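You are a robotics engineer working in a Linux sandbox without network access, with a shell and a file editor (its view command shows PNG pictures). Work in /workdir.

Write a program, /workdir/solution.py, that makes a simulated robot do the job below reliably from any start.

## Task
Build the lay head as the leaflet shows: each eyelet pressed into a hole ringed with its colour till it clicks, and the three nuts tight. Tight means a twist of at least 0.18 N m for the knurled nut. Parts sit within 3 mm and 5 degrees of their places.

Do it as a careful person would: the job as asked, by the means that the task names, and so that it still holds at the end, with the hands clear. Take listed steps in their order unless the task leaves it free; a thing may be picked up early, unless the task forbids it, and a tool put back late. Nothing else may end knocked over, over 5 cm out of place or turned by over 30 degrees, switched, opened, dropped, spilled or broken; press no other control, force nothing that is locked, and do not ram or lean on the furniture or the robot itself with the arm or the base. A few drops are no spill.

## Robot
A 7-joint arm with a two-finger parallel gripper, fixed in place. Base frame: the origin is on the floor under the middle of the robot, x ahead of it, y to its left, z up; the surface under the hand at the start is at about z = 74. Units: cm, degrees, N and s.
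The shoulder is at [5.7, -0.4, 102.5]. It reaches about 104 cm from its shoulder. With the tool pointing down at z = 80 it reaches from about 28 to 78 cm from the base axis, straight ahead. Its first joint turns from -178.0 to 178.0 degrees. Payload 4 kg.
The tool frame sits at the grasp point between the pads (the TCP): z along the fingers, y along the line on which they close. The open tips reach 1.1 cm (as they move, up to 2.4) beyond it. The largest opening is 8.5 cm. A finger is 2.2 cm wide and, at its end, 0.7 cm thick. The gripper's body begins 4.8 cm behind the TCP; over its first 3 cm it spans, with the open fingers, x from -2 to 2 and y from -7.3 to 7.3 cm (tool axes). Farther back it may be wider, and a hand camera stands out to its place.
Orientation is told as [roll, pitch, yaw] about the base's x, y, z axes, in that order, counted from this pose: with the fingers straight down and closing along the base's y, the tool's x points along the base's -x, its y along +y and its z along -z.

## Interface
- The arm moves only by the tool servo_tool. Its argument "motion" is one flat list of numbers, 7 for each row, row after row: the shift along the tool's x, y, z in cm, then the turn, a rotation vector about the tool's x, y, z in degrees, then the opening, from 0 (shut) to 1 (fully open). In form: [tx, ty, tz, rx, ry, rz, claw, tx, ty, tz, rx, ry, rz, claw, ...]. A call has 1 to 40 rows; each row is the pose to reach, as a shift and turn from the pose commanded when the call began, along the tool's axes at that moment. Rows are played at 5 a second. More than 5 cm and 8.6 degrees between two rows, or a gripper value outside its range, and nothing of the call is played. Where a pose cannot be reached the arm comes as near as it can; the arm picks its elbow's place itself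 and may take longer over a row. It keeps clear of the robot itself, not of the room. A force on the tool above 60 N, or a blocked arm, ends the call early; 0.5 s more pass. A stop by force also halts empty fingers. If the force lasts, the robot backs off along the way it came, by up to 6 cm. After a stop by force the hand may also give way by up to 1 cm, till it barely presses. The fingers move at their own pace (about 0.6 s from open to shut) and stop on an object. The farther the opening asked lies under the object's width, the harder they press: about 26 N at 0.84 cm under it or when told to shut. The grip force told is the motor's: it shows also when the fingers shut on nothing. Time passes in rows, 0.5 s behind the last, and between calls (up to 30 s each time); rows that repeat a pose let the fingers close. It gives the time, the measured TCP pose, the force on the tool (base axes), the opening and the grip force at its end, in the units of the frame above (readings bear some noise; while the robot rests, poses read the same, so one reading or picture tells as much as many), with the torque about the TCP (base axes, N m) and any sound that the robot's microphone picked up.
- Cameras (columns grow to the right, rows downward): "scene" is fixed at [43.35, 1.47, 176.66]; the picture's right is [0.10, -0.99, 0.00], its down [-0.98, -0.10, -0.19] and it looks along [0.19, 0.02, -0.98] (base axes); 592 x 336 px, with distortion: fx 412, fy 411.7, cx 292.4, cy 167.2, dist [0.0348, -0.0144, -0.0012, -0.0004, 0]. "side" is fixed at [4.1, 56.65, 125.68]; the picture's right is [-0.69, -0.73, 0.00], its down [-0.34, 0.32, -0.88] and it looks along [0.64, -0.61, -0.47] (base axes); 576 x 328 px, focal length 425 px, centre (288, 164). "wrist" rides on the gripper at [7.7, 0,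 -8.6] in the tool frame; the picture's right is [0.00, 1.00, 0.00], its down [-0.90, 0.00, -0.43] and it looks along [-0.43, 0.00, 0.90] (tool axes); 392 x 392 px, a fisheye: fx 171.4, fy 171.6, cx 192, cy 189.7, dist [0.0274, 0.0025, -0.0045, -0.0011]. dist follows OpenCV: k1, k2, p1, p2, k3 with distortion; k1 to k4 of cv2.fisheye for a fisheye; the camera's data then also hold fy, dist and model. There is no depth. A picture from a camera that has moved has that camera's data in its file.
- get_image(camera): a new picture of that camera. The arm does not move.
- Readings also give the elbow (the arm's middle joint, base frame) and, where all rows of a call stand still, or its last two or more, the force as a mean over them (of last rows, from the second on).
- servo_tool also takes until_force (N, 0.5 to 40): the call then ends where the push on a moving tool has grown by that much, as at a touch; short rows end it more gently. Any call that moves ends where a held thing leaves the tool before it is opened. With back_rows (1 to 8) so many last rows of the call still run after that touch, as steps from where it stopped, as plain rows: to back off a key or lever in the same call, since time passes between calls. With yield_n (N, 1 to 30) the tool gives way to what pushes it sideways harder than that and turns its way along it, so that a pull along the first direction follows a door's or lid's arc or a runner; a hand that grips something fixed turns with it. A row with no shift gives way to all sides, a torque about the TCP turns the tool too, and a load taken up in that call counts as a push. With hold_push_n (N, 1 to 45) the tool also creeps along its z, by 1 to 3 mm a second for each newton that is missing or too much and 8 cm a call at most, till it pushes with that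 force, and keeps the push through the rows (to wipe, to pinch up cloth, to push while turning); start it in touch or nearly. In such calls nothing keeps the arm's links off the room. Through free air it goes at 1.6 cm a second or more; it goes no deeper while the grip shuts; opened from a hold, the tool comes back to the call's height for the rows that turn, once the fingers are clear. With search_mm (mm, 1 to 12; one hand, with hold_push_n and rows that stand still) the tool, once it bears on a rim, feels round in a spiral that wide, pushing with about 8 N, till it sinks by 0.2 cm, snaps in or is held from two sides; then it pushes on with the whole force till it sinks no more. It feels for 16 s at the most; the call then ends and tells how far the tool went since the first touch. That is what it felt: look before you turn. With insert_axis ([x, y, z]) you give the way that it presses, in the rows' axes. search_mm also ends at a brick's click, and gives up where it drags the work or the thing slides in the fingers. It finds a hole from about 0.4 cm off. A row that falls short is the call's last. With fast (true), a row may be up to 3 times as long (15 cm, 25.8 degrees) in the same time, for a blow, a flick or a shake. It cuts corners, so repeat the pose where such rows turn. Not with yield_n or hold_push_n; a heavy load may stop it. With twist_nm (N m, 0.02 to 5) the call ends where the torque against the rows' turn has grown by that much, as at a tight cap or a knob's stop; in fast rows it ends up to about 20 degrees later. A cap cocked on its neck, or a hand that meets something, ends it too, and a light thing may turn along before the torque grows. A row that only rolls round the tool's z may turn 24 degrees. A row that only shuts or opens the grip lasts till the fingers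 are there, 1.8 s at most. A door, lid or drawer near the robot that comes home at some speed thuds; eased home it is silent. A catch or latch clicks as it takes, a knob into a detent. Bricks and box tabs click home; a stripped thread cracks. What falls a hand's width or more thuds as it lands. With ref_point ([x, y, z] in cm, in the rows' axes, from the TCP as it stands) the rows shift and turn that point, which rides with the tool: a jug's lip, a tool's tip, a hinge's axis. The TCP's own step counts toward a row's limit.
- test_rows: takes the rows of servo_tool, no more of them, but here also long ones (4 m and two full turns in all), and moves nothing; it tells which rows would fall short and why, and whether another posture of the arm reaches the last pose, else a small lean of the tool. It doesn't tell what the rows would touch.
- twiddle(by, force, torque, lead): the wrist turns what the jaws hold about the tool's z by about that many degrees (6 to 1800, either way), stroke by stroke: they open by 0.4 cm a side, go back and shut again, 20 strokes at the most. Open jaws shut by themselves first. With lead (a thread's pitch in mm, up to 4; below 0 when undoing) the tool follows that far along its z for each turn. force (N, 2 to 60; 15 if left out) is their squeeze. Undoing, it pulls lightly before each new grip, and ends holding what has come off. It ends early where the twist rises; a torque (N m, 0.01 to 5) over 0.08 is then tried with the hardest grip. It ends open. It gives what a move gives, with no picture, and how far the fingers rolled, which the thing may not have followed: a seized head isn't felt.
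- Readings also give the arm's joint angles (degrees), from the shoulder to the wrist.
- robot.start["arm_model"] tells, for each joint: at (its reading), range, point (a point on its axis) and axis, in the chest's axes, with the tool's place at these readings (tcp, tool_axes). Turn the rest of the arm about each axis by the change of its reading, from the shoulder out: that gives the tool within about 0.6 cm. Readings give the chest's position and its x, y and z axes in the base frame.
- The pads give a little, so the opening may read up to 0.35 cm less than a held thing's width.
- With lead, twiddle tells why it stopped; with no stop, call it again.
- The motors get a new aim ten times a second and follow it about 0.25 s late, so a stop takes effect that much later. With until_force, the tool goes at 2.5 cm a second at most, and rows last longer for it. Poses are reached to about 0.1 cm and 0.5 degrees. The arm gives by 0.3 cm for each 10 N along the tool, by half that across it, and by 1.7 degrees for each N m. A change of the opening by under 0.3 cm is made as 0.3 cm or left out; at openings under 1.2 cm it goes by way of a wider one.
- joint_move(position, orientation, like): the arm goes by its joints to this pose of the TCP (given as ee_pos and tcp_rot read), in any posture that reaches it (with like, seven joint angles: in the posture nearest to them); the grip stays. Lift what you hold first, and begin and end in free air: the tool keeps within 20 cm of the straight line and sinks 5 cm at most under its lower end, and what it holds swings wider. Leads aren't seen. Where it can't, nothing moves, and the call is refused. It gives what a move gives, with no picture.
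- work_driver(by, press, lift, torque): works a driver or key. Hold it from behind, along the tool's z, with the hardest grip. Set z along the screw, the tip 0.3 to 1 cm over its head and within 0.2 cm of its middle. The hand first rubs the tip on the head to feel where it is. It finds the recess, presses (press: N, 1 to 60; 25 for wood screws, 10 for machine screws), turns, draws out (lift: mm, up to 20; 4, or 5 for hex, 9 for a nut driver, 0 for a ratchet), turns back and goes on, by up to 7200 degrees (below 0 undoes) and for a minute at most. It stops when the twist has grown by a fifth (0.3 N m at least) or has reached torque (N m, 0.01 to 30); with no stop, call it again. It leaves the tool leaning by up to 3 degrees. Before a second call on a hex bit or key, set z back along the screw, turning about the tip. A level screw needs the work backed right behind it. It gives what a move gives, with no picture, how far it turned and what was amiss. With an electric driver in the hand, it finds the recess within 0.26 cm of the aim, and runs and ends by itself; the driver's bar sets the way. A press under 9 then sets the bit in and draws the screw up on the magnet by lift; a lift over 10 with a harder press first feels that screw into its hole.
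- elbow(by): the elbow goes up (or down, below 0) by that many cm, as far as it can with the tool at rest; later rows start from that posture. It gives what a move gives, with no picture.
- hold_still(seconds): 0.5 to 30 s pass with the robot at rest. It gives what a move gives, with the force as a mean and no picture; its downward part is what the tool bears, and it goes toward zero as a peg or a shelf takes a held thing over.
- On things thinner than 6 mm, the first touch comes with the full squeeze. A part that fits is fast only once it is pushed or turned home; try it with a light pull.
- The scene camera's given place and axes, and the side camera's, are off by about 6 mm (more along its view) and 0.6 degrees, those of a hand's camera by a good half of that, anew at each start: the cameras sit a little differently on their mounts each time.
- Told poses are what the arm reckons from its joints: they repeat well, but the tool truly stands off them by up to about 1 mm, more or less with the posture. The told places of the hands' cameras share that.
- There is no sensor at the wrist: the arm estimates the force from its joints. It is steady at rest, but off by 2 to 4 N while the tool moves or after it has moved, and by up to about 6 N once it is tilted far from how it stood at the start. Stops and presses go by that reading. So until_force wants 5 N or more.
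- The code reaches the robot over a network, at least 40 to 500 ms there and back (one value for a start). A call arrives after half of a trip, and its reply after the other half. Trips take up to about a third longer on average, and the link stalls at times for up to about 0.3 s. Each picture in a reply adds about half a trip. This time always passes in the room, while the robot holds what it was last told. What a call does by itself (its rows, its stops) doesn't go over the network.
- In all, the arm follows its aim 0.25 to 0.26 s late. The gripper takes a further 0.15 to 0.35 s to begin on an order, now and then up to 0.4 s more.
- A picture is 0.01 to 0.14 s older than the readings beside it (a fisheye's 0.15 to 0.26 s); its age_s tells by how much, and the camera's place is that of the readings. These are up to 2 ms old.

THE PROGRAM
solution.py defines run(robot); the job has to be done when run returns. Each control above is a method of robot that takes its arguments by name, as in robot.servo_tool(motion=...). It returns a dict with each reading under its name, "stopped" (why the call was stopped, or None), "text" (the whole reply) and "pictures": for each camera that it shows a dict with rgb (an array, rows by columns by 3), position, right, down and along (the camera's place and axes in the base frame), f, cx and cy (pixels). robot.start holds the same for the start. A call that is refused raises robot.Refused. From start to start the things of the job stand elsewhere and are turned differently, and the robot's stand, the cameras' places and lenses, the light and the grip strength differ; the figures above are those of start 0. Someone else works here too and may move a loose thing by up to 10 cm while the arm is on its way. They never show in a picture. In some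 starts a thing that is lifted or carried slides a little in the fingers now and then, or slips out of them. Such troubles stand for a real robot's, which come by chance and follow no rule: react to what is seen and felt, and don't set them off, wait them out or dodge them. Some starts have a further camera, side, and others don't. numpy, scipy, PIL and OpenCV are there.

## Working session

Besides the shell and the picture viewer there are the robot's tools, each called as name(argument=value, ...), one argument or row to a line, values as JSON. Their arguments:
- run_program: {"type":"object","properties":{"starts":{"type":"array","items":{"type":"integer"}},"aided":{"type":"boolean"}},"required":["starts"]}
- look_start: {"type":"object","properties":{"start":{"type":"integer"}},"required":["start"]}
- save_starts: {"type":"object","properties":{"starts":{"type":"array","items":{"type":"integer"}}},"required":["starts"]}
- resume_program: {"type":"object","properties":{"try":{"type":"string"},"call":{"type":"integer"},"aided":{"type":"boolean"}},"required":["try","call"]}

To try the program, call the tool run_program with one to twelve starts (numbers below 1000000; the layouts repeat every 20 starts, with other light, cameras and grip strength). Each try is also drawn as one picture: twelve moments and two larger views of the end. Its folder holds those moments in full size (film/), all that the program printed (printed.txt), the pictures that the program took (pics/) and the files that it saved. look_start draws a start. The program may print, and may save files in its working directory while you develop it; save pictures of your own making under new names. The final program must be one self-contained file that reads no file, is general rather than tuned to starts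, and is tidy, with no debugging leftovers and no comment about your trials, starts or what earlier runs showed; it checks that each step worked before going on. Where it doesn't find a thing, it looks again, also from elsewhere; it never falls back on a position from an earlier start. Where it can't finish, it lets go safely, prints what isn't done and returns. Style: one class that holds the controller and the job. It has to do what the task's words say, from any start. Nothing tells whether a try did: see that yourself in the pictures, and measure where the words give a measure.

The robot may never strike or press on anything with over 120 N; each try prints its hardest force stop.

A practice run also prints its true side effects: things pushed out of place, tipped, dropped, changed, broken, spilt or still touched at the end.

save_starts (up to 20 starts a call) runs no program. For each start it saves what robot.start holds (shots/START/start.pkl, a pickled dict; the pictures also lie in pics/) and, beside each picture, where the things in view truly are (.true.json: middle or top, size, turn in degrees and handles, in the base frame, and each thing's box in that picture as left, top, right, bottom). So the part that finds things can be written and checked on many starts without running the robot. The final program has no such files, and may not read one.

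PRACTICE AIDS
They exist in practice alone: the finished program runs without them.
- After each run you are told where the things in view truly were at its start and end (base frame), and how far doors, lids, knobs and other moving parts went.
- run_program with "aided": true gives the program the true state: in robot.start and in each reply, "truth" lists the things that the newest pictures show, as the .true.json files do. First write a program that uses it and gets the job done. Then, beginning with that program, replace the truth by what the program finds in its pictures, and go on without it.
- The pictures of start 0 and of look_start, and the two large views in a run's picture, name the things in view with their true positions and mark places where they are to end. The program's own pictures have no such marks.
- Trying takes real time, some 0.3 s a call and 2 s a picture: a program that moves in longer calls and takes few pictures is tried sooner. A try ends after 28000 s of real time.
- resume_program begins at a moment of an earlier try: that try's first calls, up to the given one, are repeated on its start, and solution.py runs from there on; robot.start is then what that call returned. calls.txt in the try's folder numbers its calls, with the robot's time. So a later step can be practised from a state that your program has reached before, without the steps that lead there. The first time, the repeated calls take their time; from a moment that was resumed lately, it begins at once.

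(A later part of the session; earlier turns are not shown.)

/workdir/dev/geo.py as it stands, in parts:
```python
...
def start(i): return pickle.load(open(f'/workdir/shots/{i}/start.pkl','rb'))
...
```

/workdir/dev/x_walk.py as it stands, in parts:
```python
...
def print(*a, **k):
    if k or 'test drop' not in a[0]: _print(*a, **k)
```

run_program(
  starts=[200,201,202,203,204,205,206,207,208,209],
)

```text
start 200: the program ran to its end; ended at 792 s after 396 calls; force stops 0; side effects: none; picture: runs/035_start200/film.png
truly, at the start (base frame, cm): lay plate middle [63.4, 4.6, 78.4], turned -107.0 degrees; die carrier middle [74.7, -20.1, 75.1], turned -91.0 degrees; closing die middle [59.5, -32.5, 75.4], turned -90.0 degrees; long spacer middle [62.0, -13.5, 77.3], turned -90.0 degrees; long spacer middle [62.0, -20.0, 77.3], turned -90.0 degrees; long spacer middle [62.0, -26.5, 77.3], turned -90.0 degrees; pink eyelet middle [58.5, 34.8, 75.6], turned -90.0 degrees; pink eyelet middle [64.1, 40.2, 75.6], turned -90.0 degrees; pink eyelet middle [58.5, 24.0, 75.6], turned -90.0 degrees; black eyelet middle [64.1, 29.4, 75.6], turned -90.0 degrees; white eyelet middle [69.7, 34.8, 75.6], turned -90.0 degrees; white eyelet middle [58.5, 40.2, 75.6], turned -90.0 degrees; black eyelet middle [69.7, 24.0, 75.6], turned -90.0 degrees; white eyelet middle [58.5, 29.4, 75.6], turned -90.0 degrees; white eyelet middle [64.1, 34.8, 75.6], turned -90.0 degrees; black eyelet middle [69.7, 40.2, 75.6], turned -90.0 degrees
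truly, at the end (base frame, cm): lay plate middle [63.4, 4.6, 78.4], turned -107.0 degrees; die carrier middle [74.7, -20.1, 75.1], turned -91.0 degrees; closing die middle [59.5, -32.5, 75.4], turned -90.0 degrees; long spacer middle [62.0, -13.5, 77.3], turned -90.0 degrees; long spacer middle [62.0, -20.0, 77.3], turned -90.0 degrees; long spacer middle [62.0, -26.5, 77.3], turned -90.0 degrees; pink eyelet middle [64.1, 1.3, 76.2], turned -124.0 degrees; pink eyelet middle [41.4, 2.8, 74.8], turned -120.0 degrees; pink eyelet middle [60.1, 5.5, 76.2], turned -90.0 degrees; black eyelet middle [64.1, 29.4, 75.6], turned -90.0 degrees; white eyelet middle [69.7, 34.8, 75.6], turned -90.0 degrees; white eyelet middle [58.5, 40.2, 75.6], turned -90.0 degrees; black eyelet middle [69.7, 24.0, 75.6], turned -90.0 degrees; white eyelet middle [58.5, 29.4, 75.6], turned -90.0 degrees; white eyelet middle [64.1, 34.8, 75.6], turned -90.0 degrees; black eyelet middle [69.7, 40.2, 75.6], turned -90.0 degrees
Trying again: the pink stops 0.9 cm above its seat
Trying again: the pink stops 0.9 cm above its seat
Trying again: the pink stops 0.8 cm above its seat
Trying again: the pink stops 0.8 cm above its seat
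Trying again: the pink stops 0.9 cm above its seat
Trying again: the pink stops 0.9 cm above its seat
Trying again: the pink stops 1.0 cm above its seat
Stopping: the pink stops 1.0 cm above its seat
Not fitted: 1 x pink, 6 x white, 3 x black, 3 x spacer, 1 x carrier, 3 x nut, 1 x die

start 201: the program ran to its end; ended at 1588 s after 679 calls; force stops 0; side effects: none; picture: runs/035_start201/film.png
truly, at the start (base frame, cm): lay plate middle [69.8, 2.0, 78.4], turned -88.0 degrees; die carrier middle [74.2, -21.4, 75.1], turned -95.0 degrees; closing die middle [61.9, -33.7, 75.4], turned -73.0 degrees; long spacer middle [62.0, -13.5, 77.3], turned -90.0 degrees; long spacer middle [62.0, -20.0, 77.3], turned -90.0 degrees; long spacer middle [62.0, -26.5, 77.3], turned -90.0 degrees; pink eyelet middle [58.5, 34.8, 75.6], turned -90.0 degrees; pink eyelet middle [64.1, 40.2, 75.6], turned -90.0 degrees; pink eyelet middle [58.5, 24.0, 75.6], turned -90.0 degrees; black eyelet middle [64.1, 29.4, 75.6], turned -90.0 degrees; white eyelet middle [69.7, 34.8, 75.6], turned -90.0 degrees; white eyelet middle [58.5, 40.2, 75.6], turned -86.0 degrees; black eyelet middle [69.7, 24.0, 75.6], turned -90.0 degrees; white eyelet middle [58.5, 29.4, 75.6], turned -91.0 degrees; white eyelet middle [64.1, 34.8, 75.6], turned -90.0 degrees; black eyelet middle [69.7, 40.2, 75.6], turned -90.0 degrees
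truly, at the end (base frame, cm): lay plate middle [69.8, 1.9, 78.4], turned -89.0 degrees; die carrier middle [71.5, 2.0, 82.3], turned -89.0 degrees; closing die middle [69.9, 2.0, 83.4], turned -35.0 degrees; long spacer middle [76.2, 2.2, 78.7], turned -65.0 degrees; long spacer middle [66.5, 7.4, 78.7], turned -63.0 degrees; long spacer middle [66.7, -3.7, 78.7], turned -73.0 degrees; pink eyelet middle [66.4, 1.9, 76.2], turned -85.0 degrees; pink eyelet middle [71.6, -1.0, 76.2], turned -124.0 degrees; pink eyelet middle [71.5, 4.9, 76.2], turned -111.0 degrees; black eyelet middle [74.1, 9.9, 76.2], turned -125.0 degrees; white eyelet middle [78.4, -0.9, 76.2], turned -143.0 degrees; white eyelet middle [62.8, 7.6, 76.2], turned -111.0 degrees; black eyelet middle [60.8, 1.7, 76.2], turned -110.0 degrees; white eyelet middle [78.2, 5.2, 76.2], turned -91.0 degrees; white eyelet middle [63.1, -4.0, 76.2], turned -125.0 degrees; black eyelet middle [74.5, -5.7, 76.2], turned -123.0 degrees
Trying again: the carrier is not where it was seen
Trying again: the nut did not catch its thread
Trying again: the nut did not catch its thread
The lay head is built.

start 202: the program ran to its end; ended at 1412 s after 601 calls; force stops 0; side effects: none; picture: runs/035_start202/film.png
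truly, at the start (base frame, cm): lay plate middle [63.1, 6.0, 78.4], turned -74.0 degrees; die carrier middle [84.0, -20.1, 75.1], turned -86.0 degrees; closing die middle [74.0, -33.6, 75.4], turned -94.0 degrees; long spacer middle [62.0, -13.5, 77.3], turned -90.0 degrees; long spacer middle [62.0, -20.0, 77.3], turned -90.0 degrees; long spacer middle [62.0, -26.5, 77.3], turned -90.0 degrees; pink eyelet middle [58.5, 34.8, 75.6], turned -90.0 degrees; pink eyelet middle [64.1, 40.2, 75.6], turned -90.0 degrees; pink eyelet middle [58.5, 24.0, 75.6], turned -90.0 degrees; black eyelet middle [64.1, 29.4, 75.6], turned -90.0 degrees; white eyelet middle [69.7, 34.8, 75.6], turned -90.0 degrees; white eyelet middle [58.5, 40.2, 75.6], turned -90.0 degrees; black eyelet middle [69.7, 24.0, 75.6], turned -90.0 degrees; white eyelet middle [58.5, 29.4, 75.6], turned -90.0 degrees; white eyelet middle [64.1, 34.8, 75.6], turned -90.0 degrees; black eyelet middle [69.7, 40.2, 75.6], turned -90.0 degrees
truly, at the end (base frame, cm): lay plate middle [63.1, 6.0, 78.4], turned -74.0 degrees; die carrier middle [64.7, 6.5, 82.3], turned -74.0 degrees; closing die middle [63.1, 6.0, 83.4], turned -66.0 degrees; long spacer middle [69.3, 7.8, 78.7], turned -64.0 degrees; long spacer middle [58.5, 10.4, 78.7], turned -60.0 degrees; long spacer middle [61.7, -0.3, 78.7], turned -66.0 degrees; pink eyelet middle [59.9, 5.0, 76.2], turned -150.0 degrees; pink eyelet middle [65.6, 3.6, 76.2], turned -119.0 degrees; pink eyelet middle [63.9, 9.3, 76.2], turned -105.0 degrees; black eyelet middle [65.3, 14.7, 76.2], turned -110.0 degrees; white eyelet middle [72.1, 5.4, 76.2], turned -147.0 degrees; white eyelet middle [54.9, 9.6, 76.2], turned -120.0 degrees; black eyelet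 middle [54.5, 3.4, 76.2], turned -104.0 degrees; white eyelet middle [70.4, 11.3, 76.2], turned -75.0 degrees; white eyelet middle [58.1, -1.5, 76.2], turned -120.0 degrees; black eyelet middle [69.6, -0.3, 76.2], turned -115.0 degrees
The lay head is built.

start 203: the program ran to its end; ended at 1462 s after 596 calls; force stops 0; side effects: none; picture: runs/035_start203/film.png
truly, at the start (base frame, cm): lay plate middle [64.1, 7.0, 78.4], turned -93.0 degrees; die carrier middle [74.9, -16.9, 75.1], turned -63.0 degrees; closing die middle [58.6, -33.1, 75.4], turned -77.0 degrees; long spacer middle [62.0, -13.5, 77.3], turned -90.0 degrees; long spacer middle [62.0, -20.0, 77.3], turned -90.0 degrees; long spacer middle [62.0, -26.5, 77.3], turned -90.0 degrees; pink eyelet middle [58.5, 34.8, 75.6], turned -90.0 degrees; pink eyelet middle [64.1, 40.2, 75.6], turned -90.0 degrees; pink eyelet middle [58.5, 24.0, 75.6], turned -90.0 degrees; black eyelet middle [64.0, 29.4, 75.6], turned -87.0 degrees; white eyelet middle [69.7, 34.8, 75.6], turned -90.0 degrees; white eyelet middle [58.5, 40.2, 75.6], turned -90.0 degrees; black eyelet middle [69.7, 24.0, 75.6], turned -90.0 degrees; white eyelet middle [58.5, 29.4, 75.6], turned -90.0 degrees; white eyelet middle [64.1, 34.8, 75.6], turned -90.0 degrees; black eyelet middle [69.7, 40.2, 75.6], turned -90.0 degrees
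truly, at the end (base frame, cm): lay plate middle [64.1, 7.0, 78.4], turned -93.0 degrees; die carrier middle [63.3, 8.4, 82.3], turned 27.0 degrees; closing die middle [64.0, 7.0, 83.4], turned -42.0 degrees; long spacer middle [70.4, 6.7, 78.7], turned -61.0 degrees; long spacer middle [61.2, 12.7, 78.7], turned -52.0 degrees; long spacer middle [60.6, 1.7, 78.7], turned -68.0 degrees; pink eyelet middle [60.7, 7.2, 76.2], turned -89.0 degrees; pink eyelet middle [65.7, 4.0, 76.2], turned -120.0 degrees; pink eyelet middle [65.9, 9.9, 76.2], turned -105.0 degrees; black eyelet middle [69.0, 14.6, 76.2], turned -76.0 degrees; white eyelet middle [72.4, 3.5, 76.2], turned -166.0 degrees; white eyelet middle [57.5, 13.1, 76.2], turned -115.0 degrees; black eyelet middle [55.1, 7.4, 76.2], turned -100.0 degrees; white eyelet middle [72.7, 9.7, 76.2], turned -96.0 degrees; white eyelet middle [56.9, 1.6, 76.2], turned -120.0 degrees; black eyelet middle [68.2, -1.0, 76.2], turned -123.0 degrees
The lay head is built.

start 204: the program ran to its end; ended at 2183 s after 976 calls; force stops 0; side effects: none; picture: runs/035_start204/film.png
truly, at the start (base frame, cm): lay plate middle [70.1, 4.4, 78.4], turned -92.0 degrees; die carrier middle [79.4, -21.3, 75.1], turned -87.0 degrees; closing die middle [67.1, -35.0, 75.4], turned -111.0 degrees; long spacer middle [62.0, -13.5, 77.3], turned -90.0 degrees; long spacer middle [62.0, -20.0, 77.3], turned -90.0 degrees; long spacer middle [62.0, -26.5, 77.3], turned -90.0 degrees; pink eyelet middle [58.5, 34.8, 75.6], turned -90.0 degrees; pink eyelet middle [64.1, 40.2, 75.6], turned -90.0 degrees; pink eyelet middle [58.5, 24.0, 75.6], turned -90.0 degrees; black eyelet middle [64.1, 29.4, 75.6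], turned -90.0 degrees; white eyelet middle [69.7, 34.8, 75.6], turned -90.0 degrees; white eyelet middle [58.5, 40.2, 75.6], turned -90.0 degrees; black eyelet middle [69.7, 24.0, 75.6], turned -90.0 degrees; white eyelet middle [58.5, 29.4, 75.6], turned -90.0 degrees; white eyelet middle [64.1, 34.8, 75.6], turned -90.0 degrees; black eyelet middle [69.7, 40.2, 75.6], turned -90.0 degrees
truly, at the end (base frame, cm): lay plate middle [70.1, 4.4, 78.4], turned -92.0 degrees; die carrier middle [71.7, 4.4, 82.3], turned -92.0 degrees; closing die middle [70.1, 4.5, 83.4], turned -74.0 degrees; long spacer middle [76.6, 4.2, 78.7], turned -67.0 degrees; long spacer middle [67.1, 10.1, 78.7], turned -59.0 degrees; long spacer middle [66.8, -1.0, 78.7], turned -67.0 degrees; pink eyelet middle [66.7, 4.5, 76.2], turned -85.0 degrees; pink eyelet middle [71.7, 1.4, 76.2], turned -125.0 degrees; pink eyelet middle [71.9, 7.3, 76.2], turned -110.0 degrees; black eyelet middle [74.8, 12.1, 76.2], turned -124.0 degrees; white eyelet middle [78.5, 1.1, 76.2], turned -168.0 degrees; white eyelet middle [63.4, 10.4, 76.2], turned -115.0 degrees; black eyelet middle [61.1, 4.7, 76.2], turned -105.0 degrees; white eyelet middle [78.7, 7.2, 76.2], turned -80.0 degrees; white eyelet middle [63.0, -1.2, 76.2], turned -121.0 degrees; black eyelet middle [74.4, -3.5, 76.2], turned -126.0 degrees
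Trying again: the part slipped out of the fingers
Trying again: the nut is not where it was seen
The lay head is built.

start 205: the program ran to its end; ended at 1689 s after 624 calls; force stops 0; side effects: none; picture: runs/035_start205/film.png
truly, at the start (base frame, cm): lay plate middle [61.5, 4.2, 78.4], turned -108.0 degrees; die carrier middle [74.5, -21.8, 75.1], turned -102.0 degrees; closing die middle [66.0, -37.2, 75.4], turned -112.0 degrees; long spacer middle [62.0, -13.5, 77.3], turned -90.0 degrees; long spacer middle [62.0, -20.0, 77.3], turned -90.0 degrees; long spacer middle [62.0, -26.5, 77.3], turned -90.0 degrees; pink eyelet middle [58.5, 34.8, 75.6], turned -90.0 degrees; pink eyelet middle [64.1, 40.2, 75.6], turned -90.0 degrees; pink eyelet middle [58.5, 24.0, 75.6], turned -90.0 degrees; black eyelet middle [64.1, 29.4, 75.6], turned -90.0 degrees; white eyelet middle [69.7, 34.8, 75.6], turned -90.0 degrees; white eyelet middle [58.5, 40.2, 75.6], turned -80.0 degrees; black eyelet middle [69.7, 24.0, 75.6], turned -90.0 degrees; white eyelet middle [58.5, 29.4, 75.6], turned -90.0 degrees; white eyelet middle [64.1, 34.8, 75.6], turned -90.0 degrees; black eyelet middle [69.7, 40.2, 75.6], turned -90.0 degrees
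truly, at the end (base frame, cm): lay plate middle [61.5, 4.2, 78.4], turned -108.0 degrees; die carrier middle [63.0, 3.8, 82.3], turned -108.0 degrees; closing die middle [61.5, 4.2, 83.4], turned -77.0 degrees; long spacer middle [67.6, 2.2, 78.7], turned -66.0 degrees; long spacer middle [60.2, 10.5, 78.7], turned -59.0 degrees; long spacer middle [56.6, 0.0, 78.7], turned -66.0 degrees; pink eyelet middle [58.2, 5.3, 76.2], turned -105.0 degrees; pink eyelet middle [62.2, 0.9, 76.2], turned -125.0 degrees; pink eyelet middle [64.0, 6.5, 76.2], turned -112.0 degrees; black eyelet middle [68.2, 10.2, 76.2], turned -96.0 degrees; white eyelet middle [68.5, -1.4, 76.2], turned 177.0 degrees; white eyelet middle [56.7, 11.9, 76.2], turned -110.0 degrees; black eyelet middle [52.9, 7.0, 76.2], turned -105.0 degrees; white eyelet middle [70.5, 4.5, 76.2], turned -115.0 degrees; white eyelet middle [53.1, 0.9, 76.2], turned -120.0 degrees; black eyelet middle [63.3, -4.6, 76.2], turned -125.0 degrees
Trying again: the carrier is not where it was seen
The lay head is built.

start 206: the program ran to its end; ended at 2029 s after 630 calls; force stops 0; side effects: none; picture: runs/035_start206/film.png
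truly, at the start (base frame, cm): lay plate middle [62.4, 5.6, 78.4], turned -87.0 degrees; die carrier middle [80.6, -19.9, 75.1], turned -116.0 degrees; closing die middle [63.0, -33.2, 75.4], turned -69.0 degrees; long spacer middle [62.0, -13.5, 77.3], turned -90.0 degrees; long spacer middle [62.0, -20.0, 77.3], turned -90.0 degrees; long spacer middle [62.0, -26.5, 77.3], turned -90.0 degrees; pink eyelet middle [58.5, 34.8, 75.6], turned -90.0 degrees; pink eyelet middle [64.1, 40.2, 75.6], turned -90.0 degrees; pink eyelet middle [58.5, 24.0, 75.6], turned -90.0 degrees; black eyelet middle [64.1, 29.4, 75.6], turned -90.0 degrees; white eyelet middle [69.7, 34.8, 75.6], turned -90.0 degrees; white eyelet middle [58.5, 40.2, 75.6], turned -90.0 degrees; black eyelet middle [69.7, 24.0, 75.6], turned -90.0 degrees; white eyelet middle [58.5, 29.4, 75.6], turned -90.0 degrees; white eyelet middle [64.1, 34.8, 75.6], turned -90.0 degrees; black eyelet middle [69.7, 40.2, 75.6], turned -90.0 degrees
truly, at the end (base frame, cm): lay plate middle [62.4, 5.6, 78.4], turned -87.0 degrees; die carrier middle [64.1, 5.7, 82.3], turned -87.0 degrees; closing die middle [62.5, 5.6, 83.4], turned -34.0 degrees; long spacer middle [68.8, 6.0, 78.7], turned -64.0 degrees; long spacer middle [58.9, 11.0, 78.7], turned -57.0 degrees; long spacer middle [59.5, -0.1, 78.7], turned -68.0 degrees; pink eyelet middle [59.0, 5.4, 76.2], turned -79.0 degrees; pink eyelet middle [64.3, 2.8, 76.2], turned -120.0 degrees; pink eyelet middle [64.0, 8.7, 76.2], turned -105.0 degrees; black eyelet middle [66.5, 13.7, 76.2], turned -125.0 degrees; white eyelet middle [71.0, 3.0, 76.2], turned -160.0 degrees; white eyelet middle [55.2, 11.0, 76.2], turned -110.0 degrees; black eyelet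 middle [53.4, 5.1, 76.2], turned -105.0 degrees; white eyelet middle [70.7, 9.2, 76.2], turned -87.0 degrees; white eyelet middle [55.9, -0.6, 76.2], turned -120.0 degrees; black eyelet middle [67.4, -1.9, 76.2], turned -121.0 degrees
Trying again: the nut is not where it was seen
The lay head is built.

start 207: the program ran to its end; ended at 1808 s after 727 calls; force stops 0; side effects: none; picture: runs/035_start207/film.png
truly, at the start (base frame, cm): lay plate middle [63.1, 6.4, 78.4], turned -78.0 degrees; die carrier middle [80.0, -22.0, 75.1], turned -118.0 degrees; closing die middle [68.1, -32.8, 75.4], turned -89.0 degrees; long spacer middle [62.0, -13.5, 77.3], turned -90.0 degrees; long spacer middle [62.0, -20.0, 77.3], turned -90.0 degrees; long spacer middle [62.0, -26.5, 77.3], turned -90.0 degrees; pink eyelet middle [58.5, 34.8, 75.6], turned -90.0 degrees; pink eyelet middle [64.1, 40.2, 75.6], turned -90.0 degrees; pink eyelet middle [58.5, 24.0, 75.6], turned -90.0 degrees; black eyelet middle [64.1, 29.4, 75.6], turned -90.0 degrees; white eyelet middle [69.7, 34.8, 75.6], turned -90.0 degrees; white eyelet middle [58.5, 40.2, 75.6], turned -90.0 degrees; black eyelet middle [69.7, 24.0, 75.6], turned -90.0 degrees; white eyelet middle [58.5, 29.4, 75.6], turned -90.0 degrees; white eyelet middle [64.1, 34.8, 75.6], turned -90.0 degrees; black eyelet middle [69.7, 40.2, 75.6], turned -90.0 degrees
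truly, at the end (base frame, cm): lay plate middle [63.1, 6.4, 78.4], turned -78.0 degrees; die carrier middle [64.7, 6.8, 82.3], turned -78.0 degrees; closing die middle [63.2, 6.5, 83.4], turned -53.0 degrees; long spacer middle [69.4, 7.8, 78.7], turned -62.0 degrees; long spacer middle [58.8, 11.1, 78.7], turned -58.0 degrees; long spacer middle [61.2, 0.3, 78.7], turned -68.0 degrees; pink eyelet middle [59.8, 5.7, 76.2], turned -150.0 degrees; pink eyelet middle [65.4, 3.9, 76.2], turned -120.0 degrees; pink eyelet middle [64.1, 9.7, 76.2], turned -106.0 degrees; black eyelet middle [65.8, 15.0, 76.2], turned -115.0 degrees; white eyelet middle [72.0, 5.2, 76.2], turned -152.0 degrees; white eyelet middle [55.1, 10.6, 76.2], turned -115.0 degrees; black eyelet middle [54.3, 4.5, 76.2], turned -105.0 degrees; white eyelet middle [70.7, 11.2, 76.2], turned -80.0 degrees; white eyelet middle [57.6, -0.7, 76.2], turned -121.0 degrees; black eyelet middle [69.2, -0.2, 76.2], turned -109.0 degrees
Trying again: the part slipped out of the fingers
Trying again: the part slipped out of the fingers
Trying again: the part slipped out of the fingers
The lay head is built.

start 208: the program ran to its end; ended at 1444 s after 591 calls; force stops 0; side effects: none; picture: runs/035_start208/film.png
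truly, at the start (base frame, cm): lay plate middle [64.6, 4.5, 78.4], turned -113.0 degrees; die carrier middle [75.2, -19.3, 75.1], turned -101.0 degrees; closing die middle [72.0, -33.7, 75.4], turned -61.0 degrees; long spacer middle [62.0, -13.5, 77.3], turned -90.0 degrees; long spacer middle [62.0, -20.0, 77.3], turned -90.0 degrees; long spacer middle [62.0, -26.5, 77.3], turned -90.0 degrees; pink eyelet middle [58.5, 34.8, 75.6], turned -90.0 degrees; pink eyelet middle [64.1, 40.2, 75.6], turned -90.0 degrees; pink eyelet middle [58.5, 24.0, 75.6], turned -90.0 degrees; black eyelet middle [64.1, 29.4, 75.6], turned -90.0 degrees; white eyelet middle [69.7, 34.8, 75.6], turned -90.0 degrees; white eyelet middle [58.5, 40.2, 75.6], turned -90.0 degrees; black eyelet middle [69.7, 24.0, 75.6], turned -90.0 degrees; white eyelet middle [58.5, 29.4, 75.6], turned -90.0 degrees; white eyelet middle [64.1, 34.8, 75.6], turned -90.0 degrees; black eyelet middle [69.7, 40.2, 75.6], turned -90.0 degrees
truly, at the end (base frame, cm): lay plate middle [64.6, 4.5, 78.4], turned -113.0 degrees; die carrier middle [66.2, 3.9, 82.3], turned -113.0 degrees; closing die middle [64.6, 4.5, 83.4], turned -31.0 degrees; long spacer middle [70.5, 2.0, 78.7], turned -72.0 degrees; long spacer middle [63.9, 10.8, 78.7], turned -59.0 degrees; long spacer middle [59.5, 0.6, 78.7], turned -66.0 degrees; pink eyelet middle [61.5, 5.8, 76.2], turned -110.0 degrees; pink eyelet middle [65.0, 1.1, 76.2], turned -124.0 degrees; pink eyelet middle [67.3, 6.5, 76.2], turned -120.0 degrees; black eyelet middle [71.8, 9.9, 76.2], turned -99.0 degrees; white eyelet middle [71.2, -1.7, 76.2], turned -53.0 degrees; white eyelet middle [60.5, 12.5, 76.2], turned -125.0 degrees; black eyelet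 middle [56.3, 8.0, 76.2], turned -110.0 degrees; white eyelet middle [73.6, 4.0, 76.2], turned -115.0 degrees; white eyelet middle [56.0, 1.8, 76.2], turned -120.0 degrees; black eyelet middle [65.7, -4.5, 76.2], turned -125.0 degrees
The lay head is built.

start 209: the program ran to its end; ended at 1488 s after 596 calls; force stops 0; side effects: none; picture: runs/035_start209/film.png
truly, at the start (base frame, cm): lay plate middle [64.7, 3.1, 78.4], turned -81.0 degrees; die carrier middle [73.1, -20.3, 75.1], turned -84.0 degrees; closing die middle [71.1, -33.5, 75.4], turned -117.0 degrees; long spacer middle [62.0, -13.5, 77.3], turned -90.0 degrees; long spacer middle [62.0, -20.0, 77.3], turned -90.0 degrees; long spacer middle [62.0, -26.5, 77.3], turned -90.0 degrees; pink eyelet middle [58.5, 34.8, 75.6], turned -90.0 degrees; pink eyelet middle [64.1, 40.1, 75.6], turned -78.0 degrees; pink eyelet middle [58.5, 24.0, 75.6], turned -90.0 degrees; black eyelet middle [64.1, 29.4, 75.6], turned -90.0 degrees; white eyelet middle [69.7, 34.8, 75.6], turned -90.0 degrees; white eyelet middle [58.5, 40.2, 75.6], turned -90.0 degrees; black eyelet middle [69.7, 24.0, 75.6], turned -90.0 degrees; white eyelet middle [58.5, 29.4, 75.6], turned -90.0 degrees; white eyelet middle [64.1, 34.8, 75.6], turned -90.0 degrees; black eyelet middle [69.7, 40.2, 75.6], turned -90.0 degrees
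truly, at the end (base frame, cm): lay plate middle [64.7, 3.1, 78.4], turned -81.0 degrees; die carrier middle [66.3, 3.4, 82.3], turned -81.0 degrees; closing die middle [64.7, 3.2, 83.4], turned -87.0 degrees; long spacer middle [70.9, 4.1, 78.7], turned -63.0 degrees; long spacer middle [60.6, 8.1, 78.7], turned -59.0 degrees; long spacer middle [62.4, -2.9, 78.7], turned -72.0 degrees; pink eyelet middle [61.3, 2.6, 76.2], turned -155.0 degrees; pink eyelet middle [66.8, 0.5, 76.2], turned -115.0 degrees; pink eyelet middle [65.9, 6.3, 76.2], turned -110.0 degrees; black eyelet middle [67.8, 11.5, 76.2], turned -115.0 degrees; white eyelet middle [73.5, 1.4, 76.2], turned -159.0 degrees; white eyelet middle [56.9, 7.7, 76.2], turned -115.0 degrees; black eyelet middle [55.8, 1.7, 76.2], turned -110.0 degrees; white eyelet middle [72.5, 7.5, 76.2], turned -82.0 degrees; white eyelet middle [58.8, -3.7, 76.2], turned -125.0 degrees; black eyelet middle [70.4, -3.8, 76.2], turned -110.0 degrees
The lay head is built.
```

```bash
cd /workdir; cmp solution.py dev/solution_v035.py && echo same; ls runs/035_start200 runs/035_start200/pics | head -80; sed -n 1,200p runs/035_start200/calls.txt | cut -c1-200 | tail -120
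```

```text
same
runs/035_start200:
calls.txt
film
film.png
pics
printed.txt
solution.py

runs/035_start200/pics:
000_scene.json
000_scene.png
000_side.json
000_side.png
000_wrist.json
000_wrist.png
005_wrist.json
005_wrist.png
009_wrist.json
009_wrist.png
018_wrist.json
018_wrist.png
021_wrist.json
021_wrist.png
025_wrist.json
025_wrist.png
028_wrist.json
028_wrist.png
032_wrist.json
032_wrist.png
035_wrist.json
035_wrist.png
039_wrist.json
039_wrist.png
043_wrist.json
043_wrist.png
046_wrist.json
046_wrist.png
050_wrist.json
050_wrist.png
054_wrist.json
054_wrist.png
057_wrist.json
057_wrist.png
062_wrist.json
062_wrist.png
071_wrist.json
071_wrist.png
076_wrist.json
076_wrist.png
089_wrist.json
089_wrist.png
094_wrist.json
094_wrist.png
102_wrist.json
102_wrist.png
107_wrist.json
107_wrist.png
126_wrist.json
126_wrist.png
131_wrist.json
131_wrist.png
139_wrist.json
139_wrist.png
143_wrist.json
143_wrist.png
153_wrist.json
153_wrist.png
157_wrist.json
157_wrist.png
176_wrist.json
176_wrist.png
180_wrist.json
180_wrist.png
183_wrist.json
183_wrist.png
187_wrist.json
187_wrist.png
190_wrist.json
190_wrist.png
193_wrist.json
81 133.6 s servo_tool
82 137.6 s servo_tool
83 138.7 s hold_still
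84 138.8 s get_image
85 139.8 s servo_tool
86 143.4 s servo_tool
87 144.5 s hold_still
88 144.6 s get_image
89 145.5 s servo_tool
90 147.3 s servo_tool
91 148.6 s servo_tool
92 152.3 s servo_tool
93 153.6 s servo_tool
94 155.6 s servo_tool
95 156.4 s servo_tool
96 158.0 s servo_tool
97 159.1 s servo_tool
98 160.7 s servo_tool
99 162.3 s servo_tool
100 164.9 s servo_tool
101 165.7 s servo_tool
102 169.4 s servo_tool
103 170.5 s hold_still
104 170.6 s get_image
105 172.7 s servo_tool
106 175.2 s servo_tool
107 176.3 s hold_still
108 176.4 s get_image
109 177.3 s servo_tool
110 178.7 s servo_tool
111 180.5 s servo_tool
112 182.1 s servo_tool
113 185.5 s servo_tool
114 186.6 s hold_still
115 186.7 s get_image
116 187.7 s servo_tool
117 191.2 s servo_tool
118 192.3 s hold_still
119 192.4 s get_image
120 193.4 s servo_tool
121 195.6 s servo_tool
122 200.9 s servo_tool
123 202.2 s servo_tool
124 204.0 s servo_tool
125 205.0 s servo_tool
126 206.1 s hold_still
127 206.2 s get_image
128 207.2 s servo_tool
129 210.8 s servo_tool
130 211.9 s hold_still
131 212.0 s get_image
132 213.0 s servo_tool
133 215.0 s servo_tool
134 222.4 s servo_tool
135 223.7 s servo_tool
136 225.5 s servo_tool
137 228.1 s servo_tool
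138 229.5 s servo_tool
139 233.7 s servo_tool
140 236.8 s servo_tool
141 238.4 s servo_tool
142 239.4 s servo_tool
143 241.0 s servo_tool
144 242.0 s servo_tool
145 244.1 s joint_move
146 247.9 s servo_tool
147 249.0 s hold_still
148 249.1 s get_image
149 252.9 s servo_tool
150 254.0 s hold_still
151 254.1 s get_image
152 258.0 s servo_tool
153 259.1 s hold_still
154 259.2 s get_image
155 285.4 s servo_tool
156 286.4 s hold_still
157 286.6 s get_image
158 290.0 s servo_tool
159 291.1 s hold_still
160 291.2 s get_image
161 295.8 s servo_tool
162 296.9 s hold_still
163 297.0 s get_image
164 302.3 s servo_tool
165 303.4 s hold_still
166 303.5 s get_image
167 309.6 s servo_tool
168 310.7 s hold_still
169 310.8 s get_image
170 315.8 s servo_tool
171 316.9 s hold_still
172 317.0 s get_image
173 320.1 s servo_tool
174 321.2 s hold_still
175 321.3 s get_image
176 325.7 s servo_tool
177 326.8 s hold_still
178 326.9 s get_image
179 332.2 s servo_tool
180 333.3 s hold_still
181 333.4 s get_image
182 337.9 s servo_tool
183 339.0 s hold_still
184 339.1 s get_image
185 342.5 s servo_tool
186 343.6 s hold_still
187 343.7 s get_image
188 345.8 s servo_tool
189 348.2 s servo_tool
190 349.3 s hold_still
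191 349.4 s get_image
192 350.3 s servo_tool
193 351.7 s servo_tool
194 353.5 s servo_tool
195 355.1 s servo_tool
196 358.5 s servo_tool
197 359.6 s hold_still
198 359.7 s get_image
199 360.7 s servo_tool
200 364.3 s servo_tool
```

View /workdir/runs/035_start200/film.png

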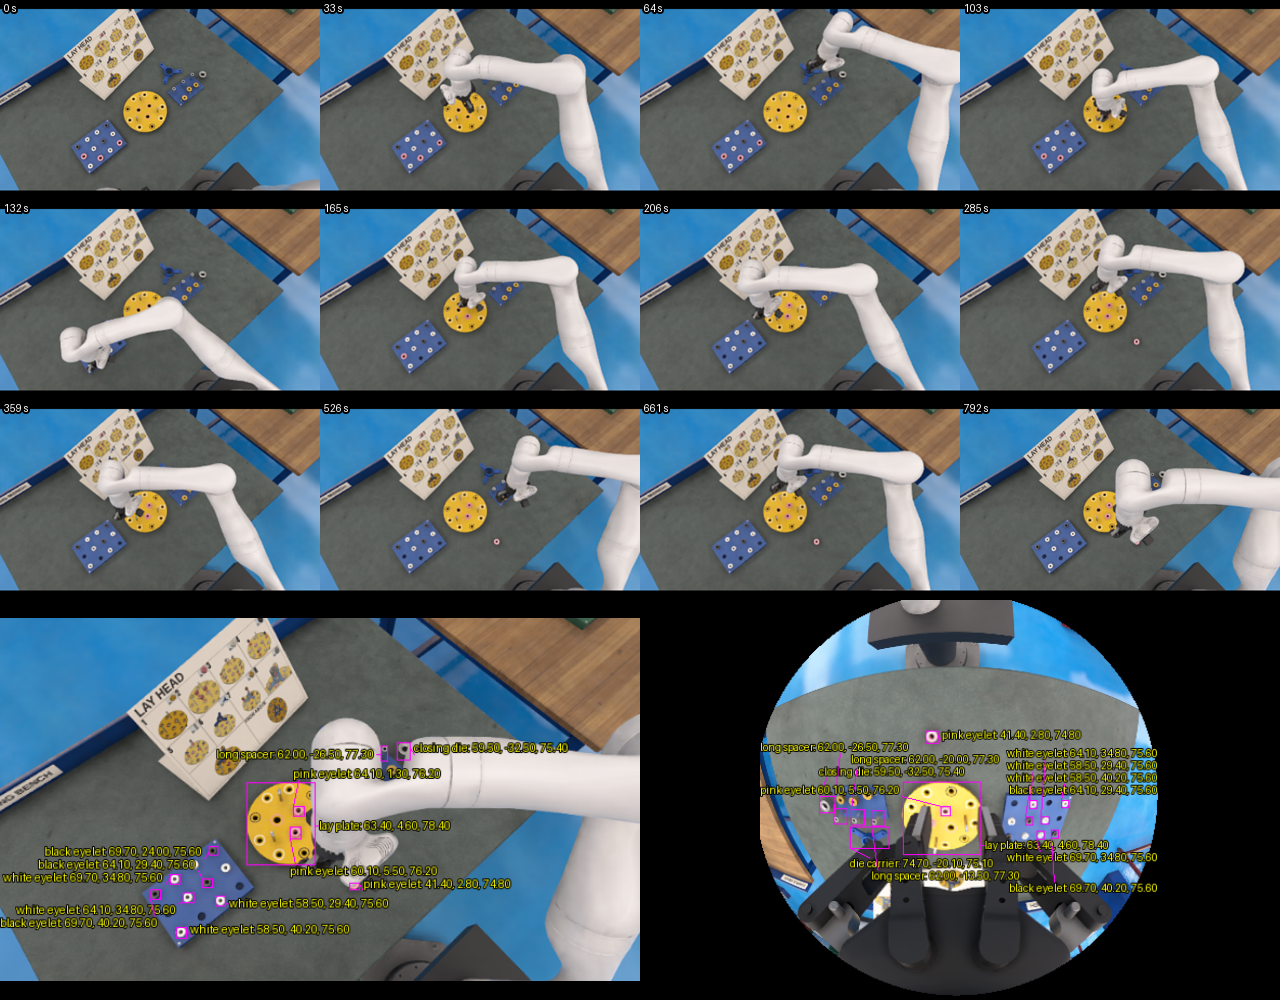

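```bash
cd /workdir; ls -la --time-style=full-iso runs/035_start20*/printed.txt runs/035_start20*/solution.py | cut -c30-; cat runs/035_start200/pics/018_wrist.json; python3 - <<'E'
import cv2,numpy as np
ims=[cv2.imread(f'/workdir/runs/035_start200/pics/{n}_wrist.png') for n in ('018','021','025','028','032','035')]
im=np.vstack([np.hstack(ims[:3]),np.hstack(ims[3:])])
cv2.imwrite('/tmp/a.png',cv2.resize(im,None,fx=1.4,fy=1.4,interpolation=cv2.INTER_CUBIC))
E
nproc; uptime
```

```text
0 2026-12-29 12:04:46.393821361 +0000 runs/035_start200/printed.txt
7 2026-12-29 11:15:23.328427704 +0000 runs/035_start200/solution.py
8 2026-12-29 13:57:23.101517925 +0000 runs/035_start201/printed.txt
7 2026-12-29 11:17:45.298928406 +0000 runs/035_start201/solution.py
3 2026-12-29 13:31:54.638473438 +0000 runs/035_start202/printed.txt
7 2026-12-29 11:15:21.223504208 +0000 runs/035_start202/solution.py
3 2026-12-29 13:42:49.162227539 +0000 runs/035_start203/printed.txt
7 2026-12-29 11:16:18.981541252 +0000 runs/035_start203/solution.py
0 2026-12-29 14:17:46.278564724 +0000 runs/035_start204/printed.txt
7 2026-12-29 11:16:28.566155888 +0000 runs/035_start204/solution.py
4 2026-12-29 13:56:27.505520421 +0000 runs/035_start205/printed.txt
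7 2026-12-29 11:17:55.074514734 +0000 runs/035_start205/solution.py
0 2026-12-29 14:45:53.253387233 +0000 runs/035_start206/printed.txt
7 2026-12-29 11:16:26.474037645 +0000 runs/035_start206/solution.py
3 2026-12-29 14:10:18.816535333 +0000 runs/035_start207/printed.txt
7 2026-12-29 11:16:27.267667314 +0000 runs/035_start207/solution.py
3 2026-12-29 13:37:40.413588879 +0000 runs/035_start208/printed.txt
7 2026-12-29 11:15:24.625684002 +0000 runs/035_start208/solution.py
3 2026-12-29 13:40:43.143793434 +0000 runs/035_start209/printed.txt
7 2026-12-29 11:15:27.155373016 +0000 runs/035_start209/solution.py
{"position": [64.4, 11.95, 96.34], "right": [0.9857, -0.1683, -0.0053], "down": [-0.1497, -0.8901, 0.4304], "along": [-0.0772, -0.4236, -0.9026], "f": 171.4, "cx": 192.0, "cy": 189.7, "fy": 171.6, "dist": [0.0274, 0.0025, -0.0045, -0.0011], "model": "fisheye", "age_s": 0.201}2
 14:52:22 up  7:37,  0 users,  load average: 0.06, 0.02, 0.00
```

View /tmp/a.png

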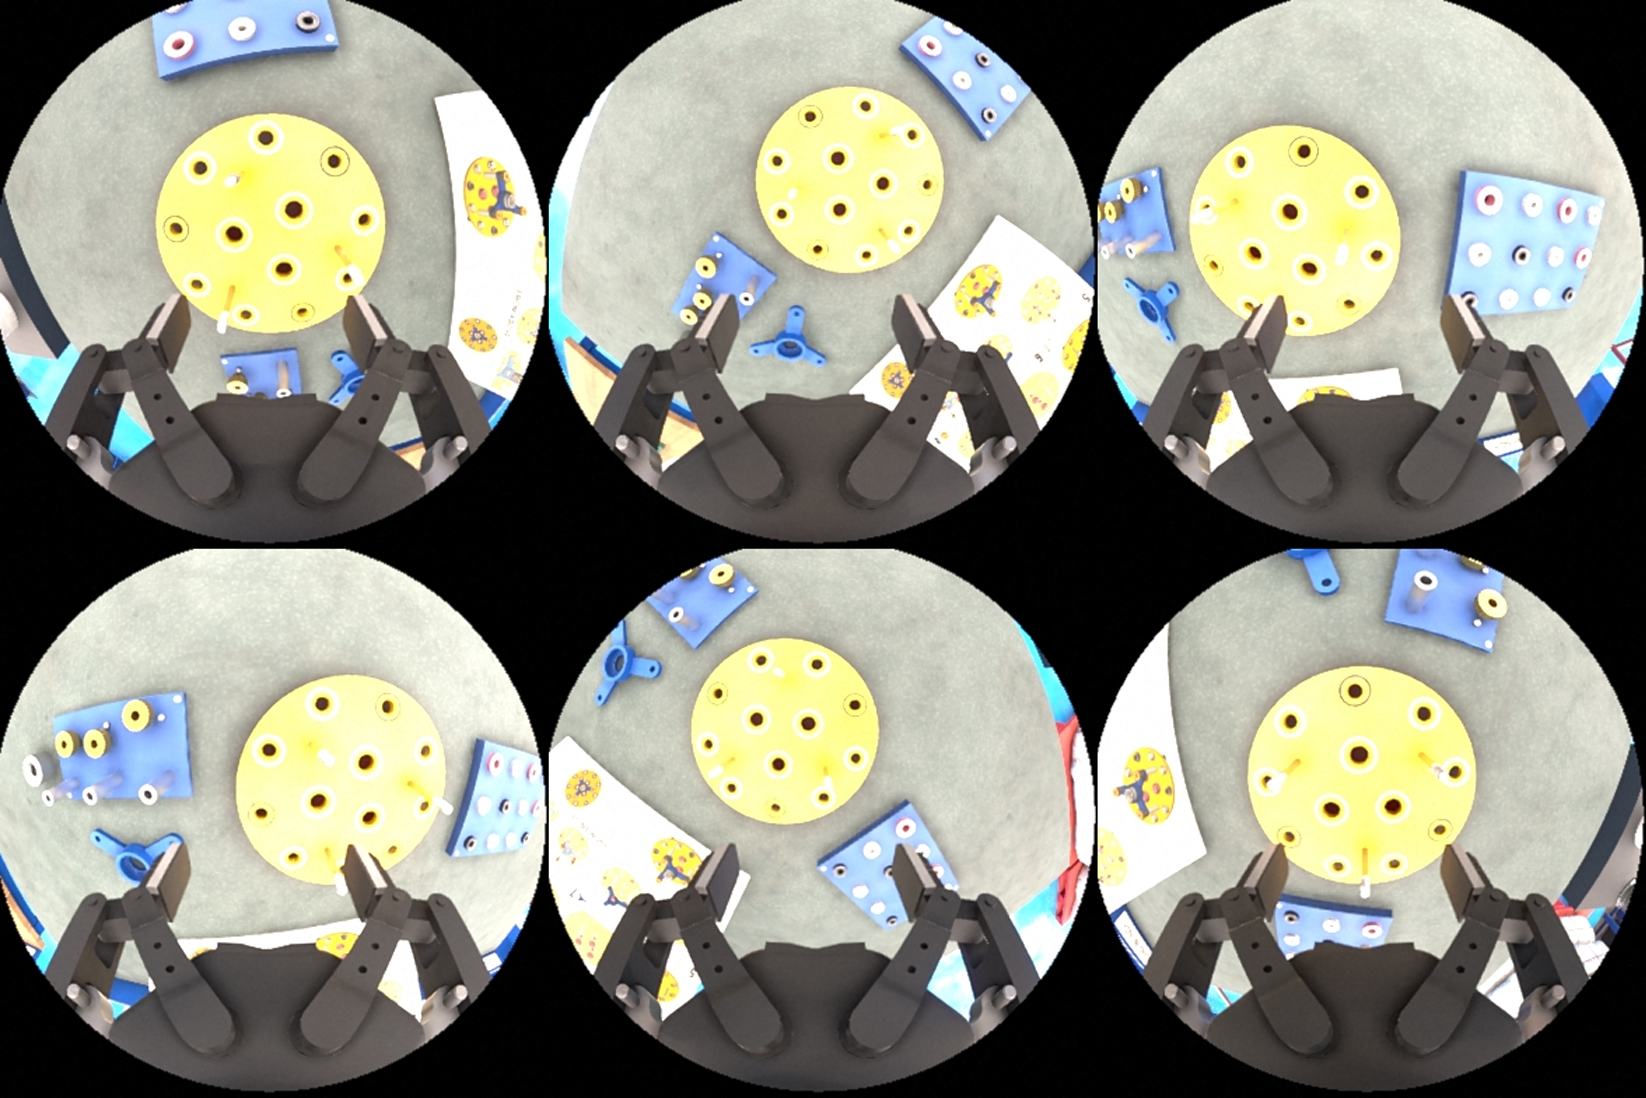

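```bash
cd /workdir; ls shots | tr '\n' ' '; cat > dev/expo.py <<'E'
import glob,cv2,numpy as np,re,sys
res={}
for f in sorted(glob.glob('/workdir/runs/*/pics/000_wrist.png')+glob.glob('/workdir/shots/*/pics/*wrist.png')):
    m=re.search(r'start(\d+)|shots/(\d+)',f); n=int(m[1] or m[2])
    if n in res: continue
    im=cv2.imread(f)[...,::-1].astype(float)
    p=im[20:200,40:-40].reshape(-1,3); hi,lo=p.max(1),p.min(1)
    d=p[(hi-lo<0.3*hi)&(hi>35)&(hi<245)]
    res[n]=np.median(d,0)
for n,v in sorted(res.items(),key=lambda kv:kv[1][1]): print(n,v.astype(int),end=' | ')
E
python3 dev/expo.py; cat dev/t7.py | head -40
```

```text
0 1 10 11 12 13 14 15 16 17 18 19 2 3 4 5 6 7 8 9 53 [87 87 74] | 5 [86 90 85] | 13 [ 99 101  95] | 56 [105 104  97] | 0 [109 108  97] | 15 [108 108  93] | 3 [110 109  98] | 203 [109 114 102] | 12 [112 115 103] | 209 [108 116 105] | 1 [116 116 103] | 19 [110 116 105] | 205 [114 120 112] | 16 [113 121 116] | 17 [118 121 105] | 14 [118 123 118] | 6 [119 123 120] | 7 [116 123 112] | 206 [123 124 113] | 4 [125 125 110] | 11 [130 129 123] | 2 [119 129 123] | 10 [130 132 119] | 201 [129 134 119] | 48 [133 135 120] | 207 [132 135 120] | 8 [125 135 131] | 202 [129 136 129] | 204 [129 137 132] | 208 [133 137 126] | 51 [146 147 135] | 9 [148 151 140] | 18 [143 153 145] | 200 [188 190 178] | exec(open('/workdir/dev/vt.py').read().split("if __name__")[0]); exec(open('/workdir/dev/p2b_stray.py').read())
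import re
NAMES={'pink eyelet':'pink','white eyelet':'white','black eyelet':'black','long spacer':'spacer','die carrier':'carrier','closing die':'die'}
def cases(r):
    for l in open(rundir(r)+'/short.log'):
        m=re.match(r'\s*DROP (\w+) \[(.*)\] first view (\d+)',l)
        if m: yield m[1],np.array(m[2].split(),float),int(m[3])
def truths(views):
    out={}
    for v in views:
        for t in v.raw['truth'] or []:
            if t['name'] in NAMES: out[(t['name'],tuple(np.round(t['centre'],0)))]=(NAMES[t['name']],np.array(t['centre']),t['tilt'])
    return list(out.values())
if __name__=='__main__':
  ims=[]
  for r in sys.argv[1].split(','):
    for kind,p,n in cases(r):
        if len(sys.argv)>2 and kind not in sys.argv[2]: continue
        views=[load(r,n+k) for k in range(3)]; raw=views[0].raw; T=truths(views); t0=time.time()
        known=[(apply(raw['plate'],polar(*s,STUD_HEIGHT)),STUD_RADIUS+0.1,STUD_HEIGHT) for s in STUDS]
        before=truths([load(r,k) for k in range(n-5,n)])
        new=[t for t in T if t[0]==kind and not any(np.linalg.norm(t[1]-b[1])<0.3 for b in before)]
        known+=[(c+[0,0,PARTS[k].height/2],PARTS[k].radius+0.1,PARTS[k].height) for k,c,tl in T if not any(c is t[1] for t in new) and k!='carrier']
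        if kind not in EYELETS: known+=[(apply(raw['plate'],polar(*h)),1.2,0.1) for h in HOLES]
        spots=stray_spots(views,kind,np.r_[p[:2],raw['table']],known)
        print(r,n,kind,'truth',[(t[1],t[2]) for t in new],'spots',len(spots))
        fits=[fit_stray(views,kind,s,raw['table']) for s in spots[:4]]
        for s,f in zip(spots,fits):
            c=apply(f.pose,[0,0,-PARTS[kind].height/2]); d=min([np.linalg.norm(c-t[1]) for t in new]+[99])
            if d<1.5 or f.quality>0.4: print('    ','HIT ' if d<0.6 else 'near' if d<1.5 else '    ',s,c,f'lean {lean(f.pose[1]):.0f} q {f.quality:.2f} d {d:.2f}')
        if fits:
            f=min(fits,key=lambda f:min([np.linalg.norm(f.pose[0]-t[1]) for t in new]+[99])-f.quality); mod=pm(kind) if kind=='carrier' else (lambda e:outline_model(kind,e))
            ims+=[draw(v,[(mod,f.pose)],centre=apply(f.pose,[0,0,-PARTS[kind].height/2]),half=26,sc=3,label=f'{n} {lean(f.pose[1]):.0f} {f.quality:.2f}') for v in views]
  sheet(ims,9,f'/tmp/s{sys.argv[1]}.png')
```

save_starts(
  starts=[400,401,402,403,404,405,406,407,408,409,410,411,412,413,414,415,416,417,418,419],
)

```text
shots/400: start.pkl, pics/000_scene.true.json, pics/000_wrist.true.json, pics/000_side.true.json
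shots/401: start.pkl, pics/000_scene.true.json, pics/000_wrist.true.json, pics/000_side.true.json
shots/402: start.pkl, pics/000_scene.true.json, pics/000_wrist.true.json, pics/000_side.true.json
shots/403: start.pkl, pics/000_scene.true.json, pics/000_wrist.true.json, pics/000_side.true.json
shots/404: start.pkl, pics/000_scene.true.json, pics/000_wrist.true.json, pics/000_side.true.json
shots/405: start.pkl, pics/000_scene.true.json, pics/000_wrist.true.json, pics/000_side.true.json
shots/406: start.pkl, pics/000_scene.true.json, pics/000_wrist.true.json, pics/000_side.true.json
shots/407: start.pkl, pics/000_scene.true.json, pics/000_wrist.true.json, pics/000_side.true.json
shots/408: start.pkl, pics/000_scene.true.json, pics/000_wrist.true.json, pics/000_side.true.json
shots/409: start.pkl, pics/000_scene.true.json, pics/000_wrist.true.json, pics/000_side.true.json
shots/410: start.pkl, pics/000_scene.true.json, pics/000_wrist.true.json, pics/000_side.true.json
shots/411: start.pkl, pics/000_scene.true.json, pics/000_wrist.true.json, pics/000_side.true.json
shots/412: start.pkl, pics/000_scene.true.json, pics/000_wrist.true.json, pics/000_side.true.json
shots/413: start.pkl, pics/000_scene.true.json, pics/000_wrist.true.json, pics/000_side.true.json
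shots/414: start.pkl, pics/000_scene.true.json, pics/000_wrist.true.json, pics/000_side.true.json
shots/415: start.pkl, pics/000_scene.true.json, pics/000_wrist.true.json, pics/000_side.true.json
shots/416: start.pkl, pics/000_scene.true.json, pics/000_wrist.true.json, pics/000_side.true.json
shots/417: start.pkl, pics/000_scene.true.json, pics/000_wrist.true.json, pics/000_side.true.json
shots/418: start.pkl, pics/000_scene.true.json, pics/000_wrist.true.json, pics/000_side.true.json
shots/419: start.pkl, pics/000_scene.true.json, pics/000_wrist.true.json, pics/000_side.true.json
```

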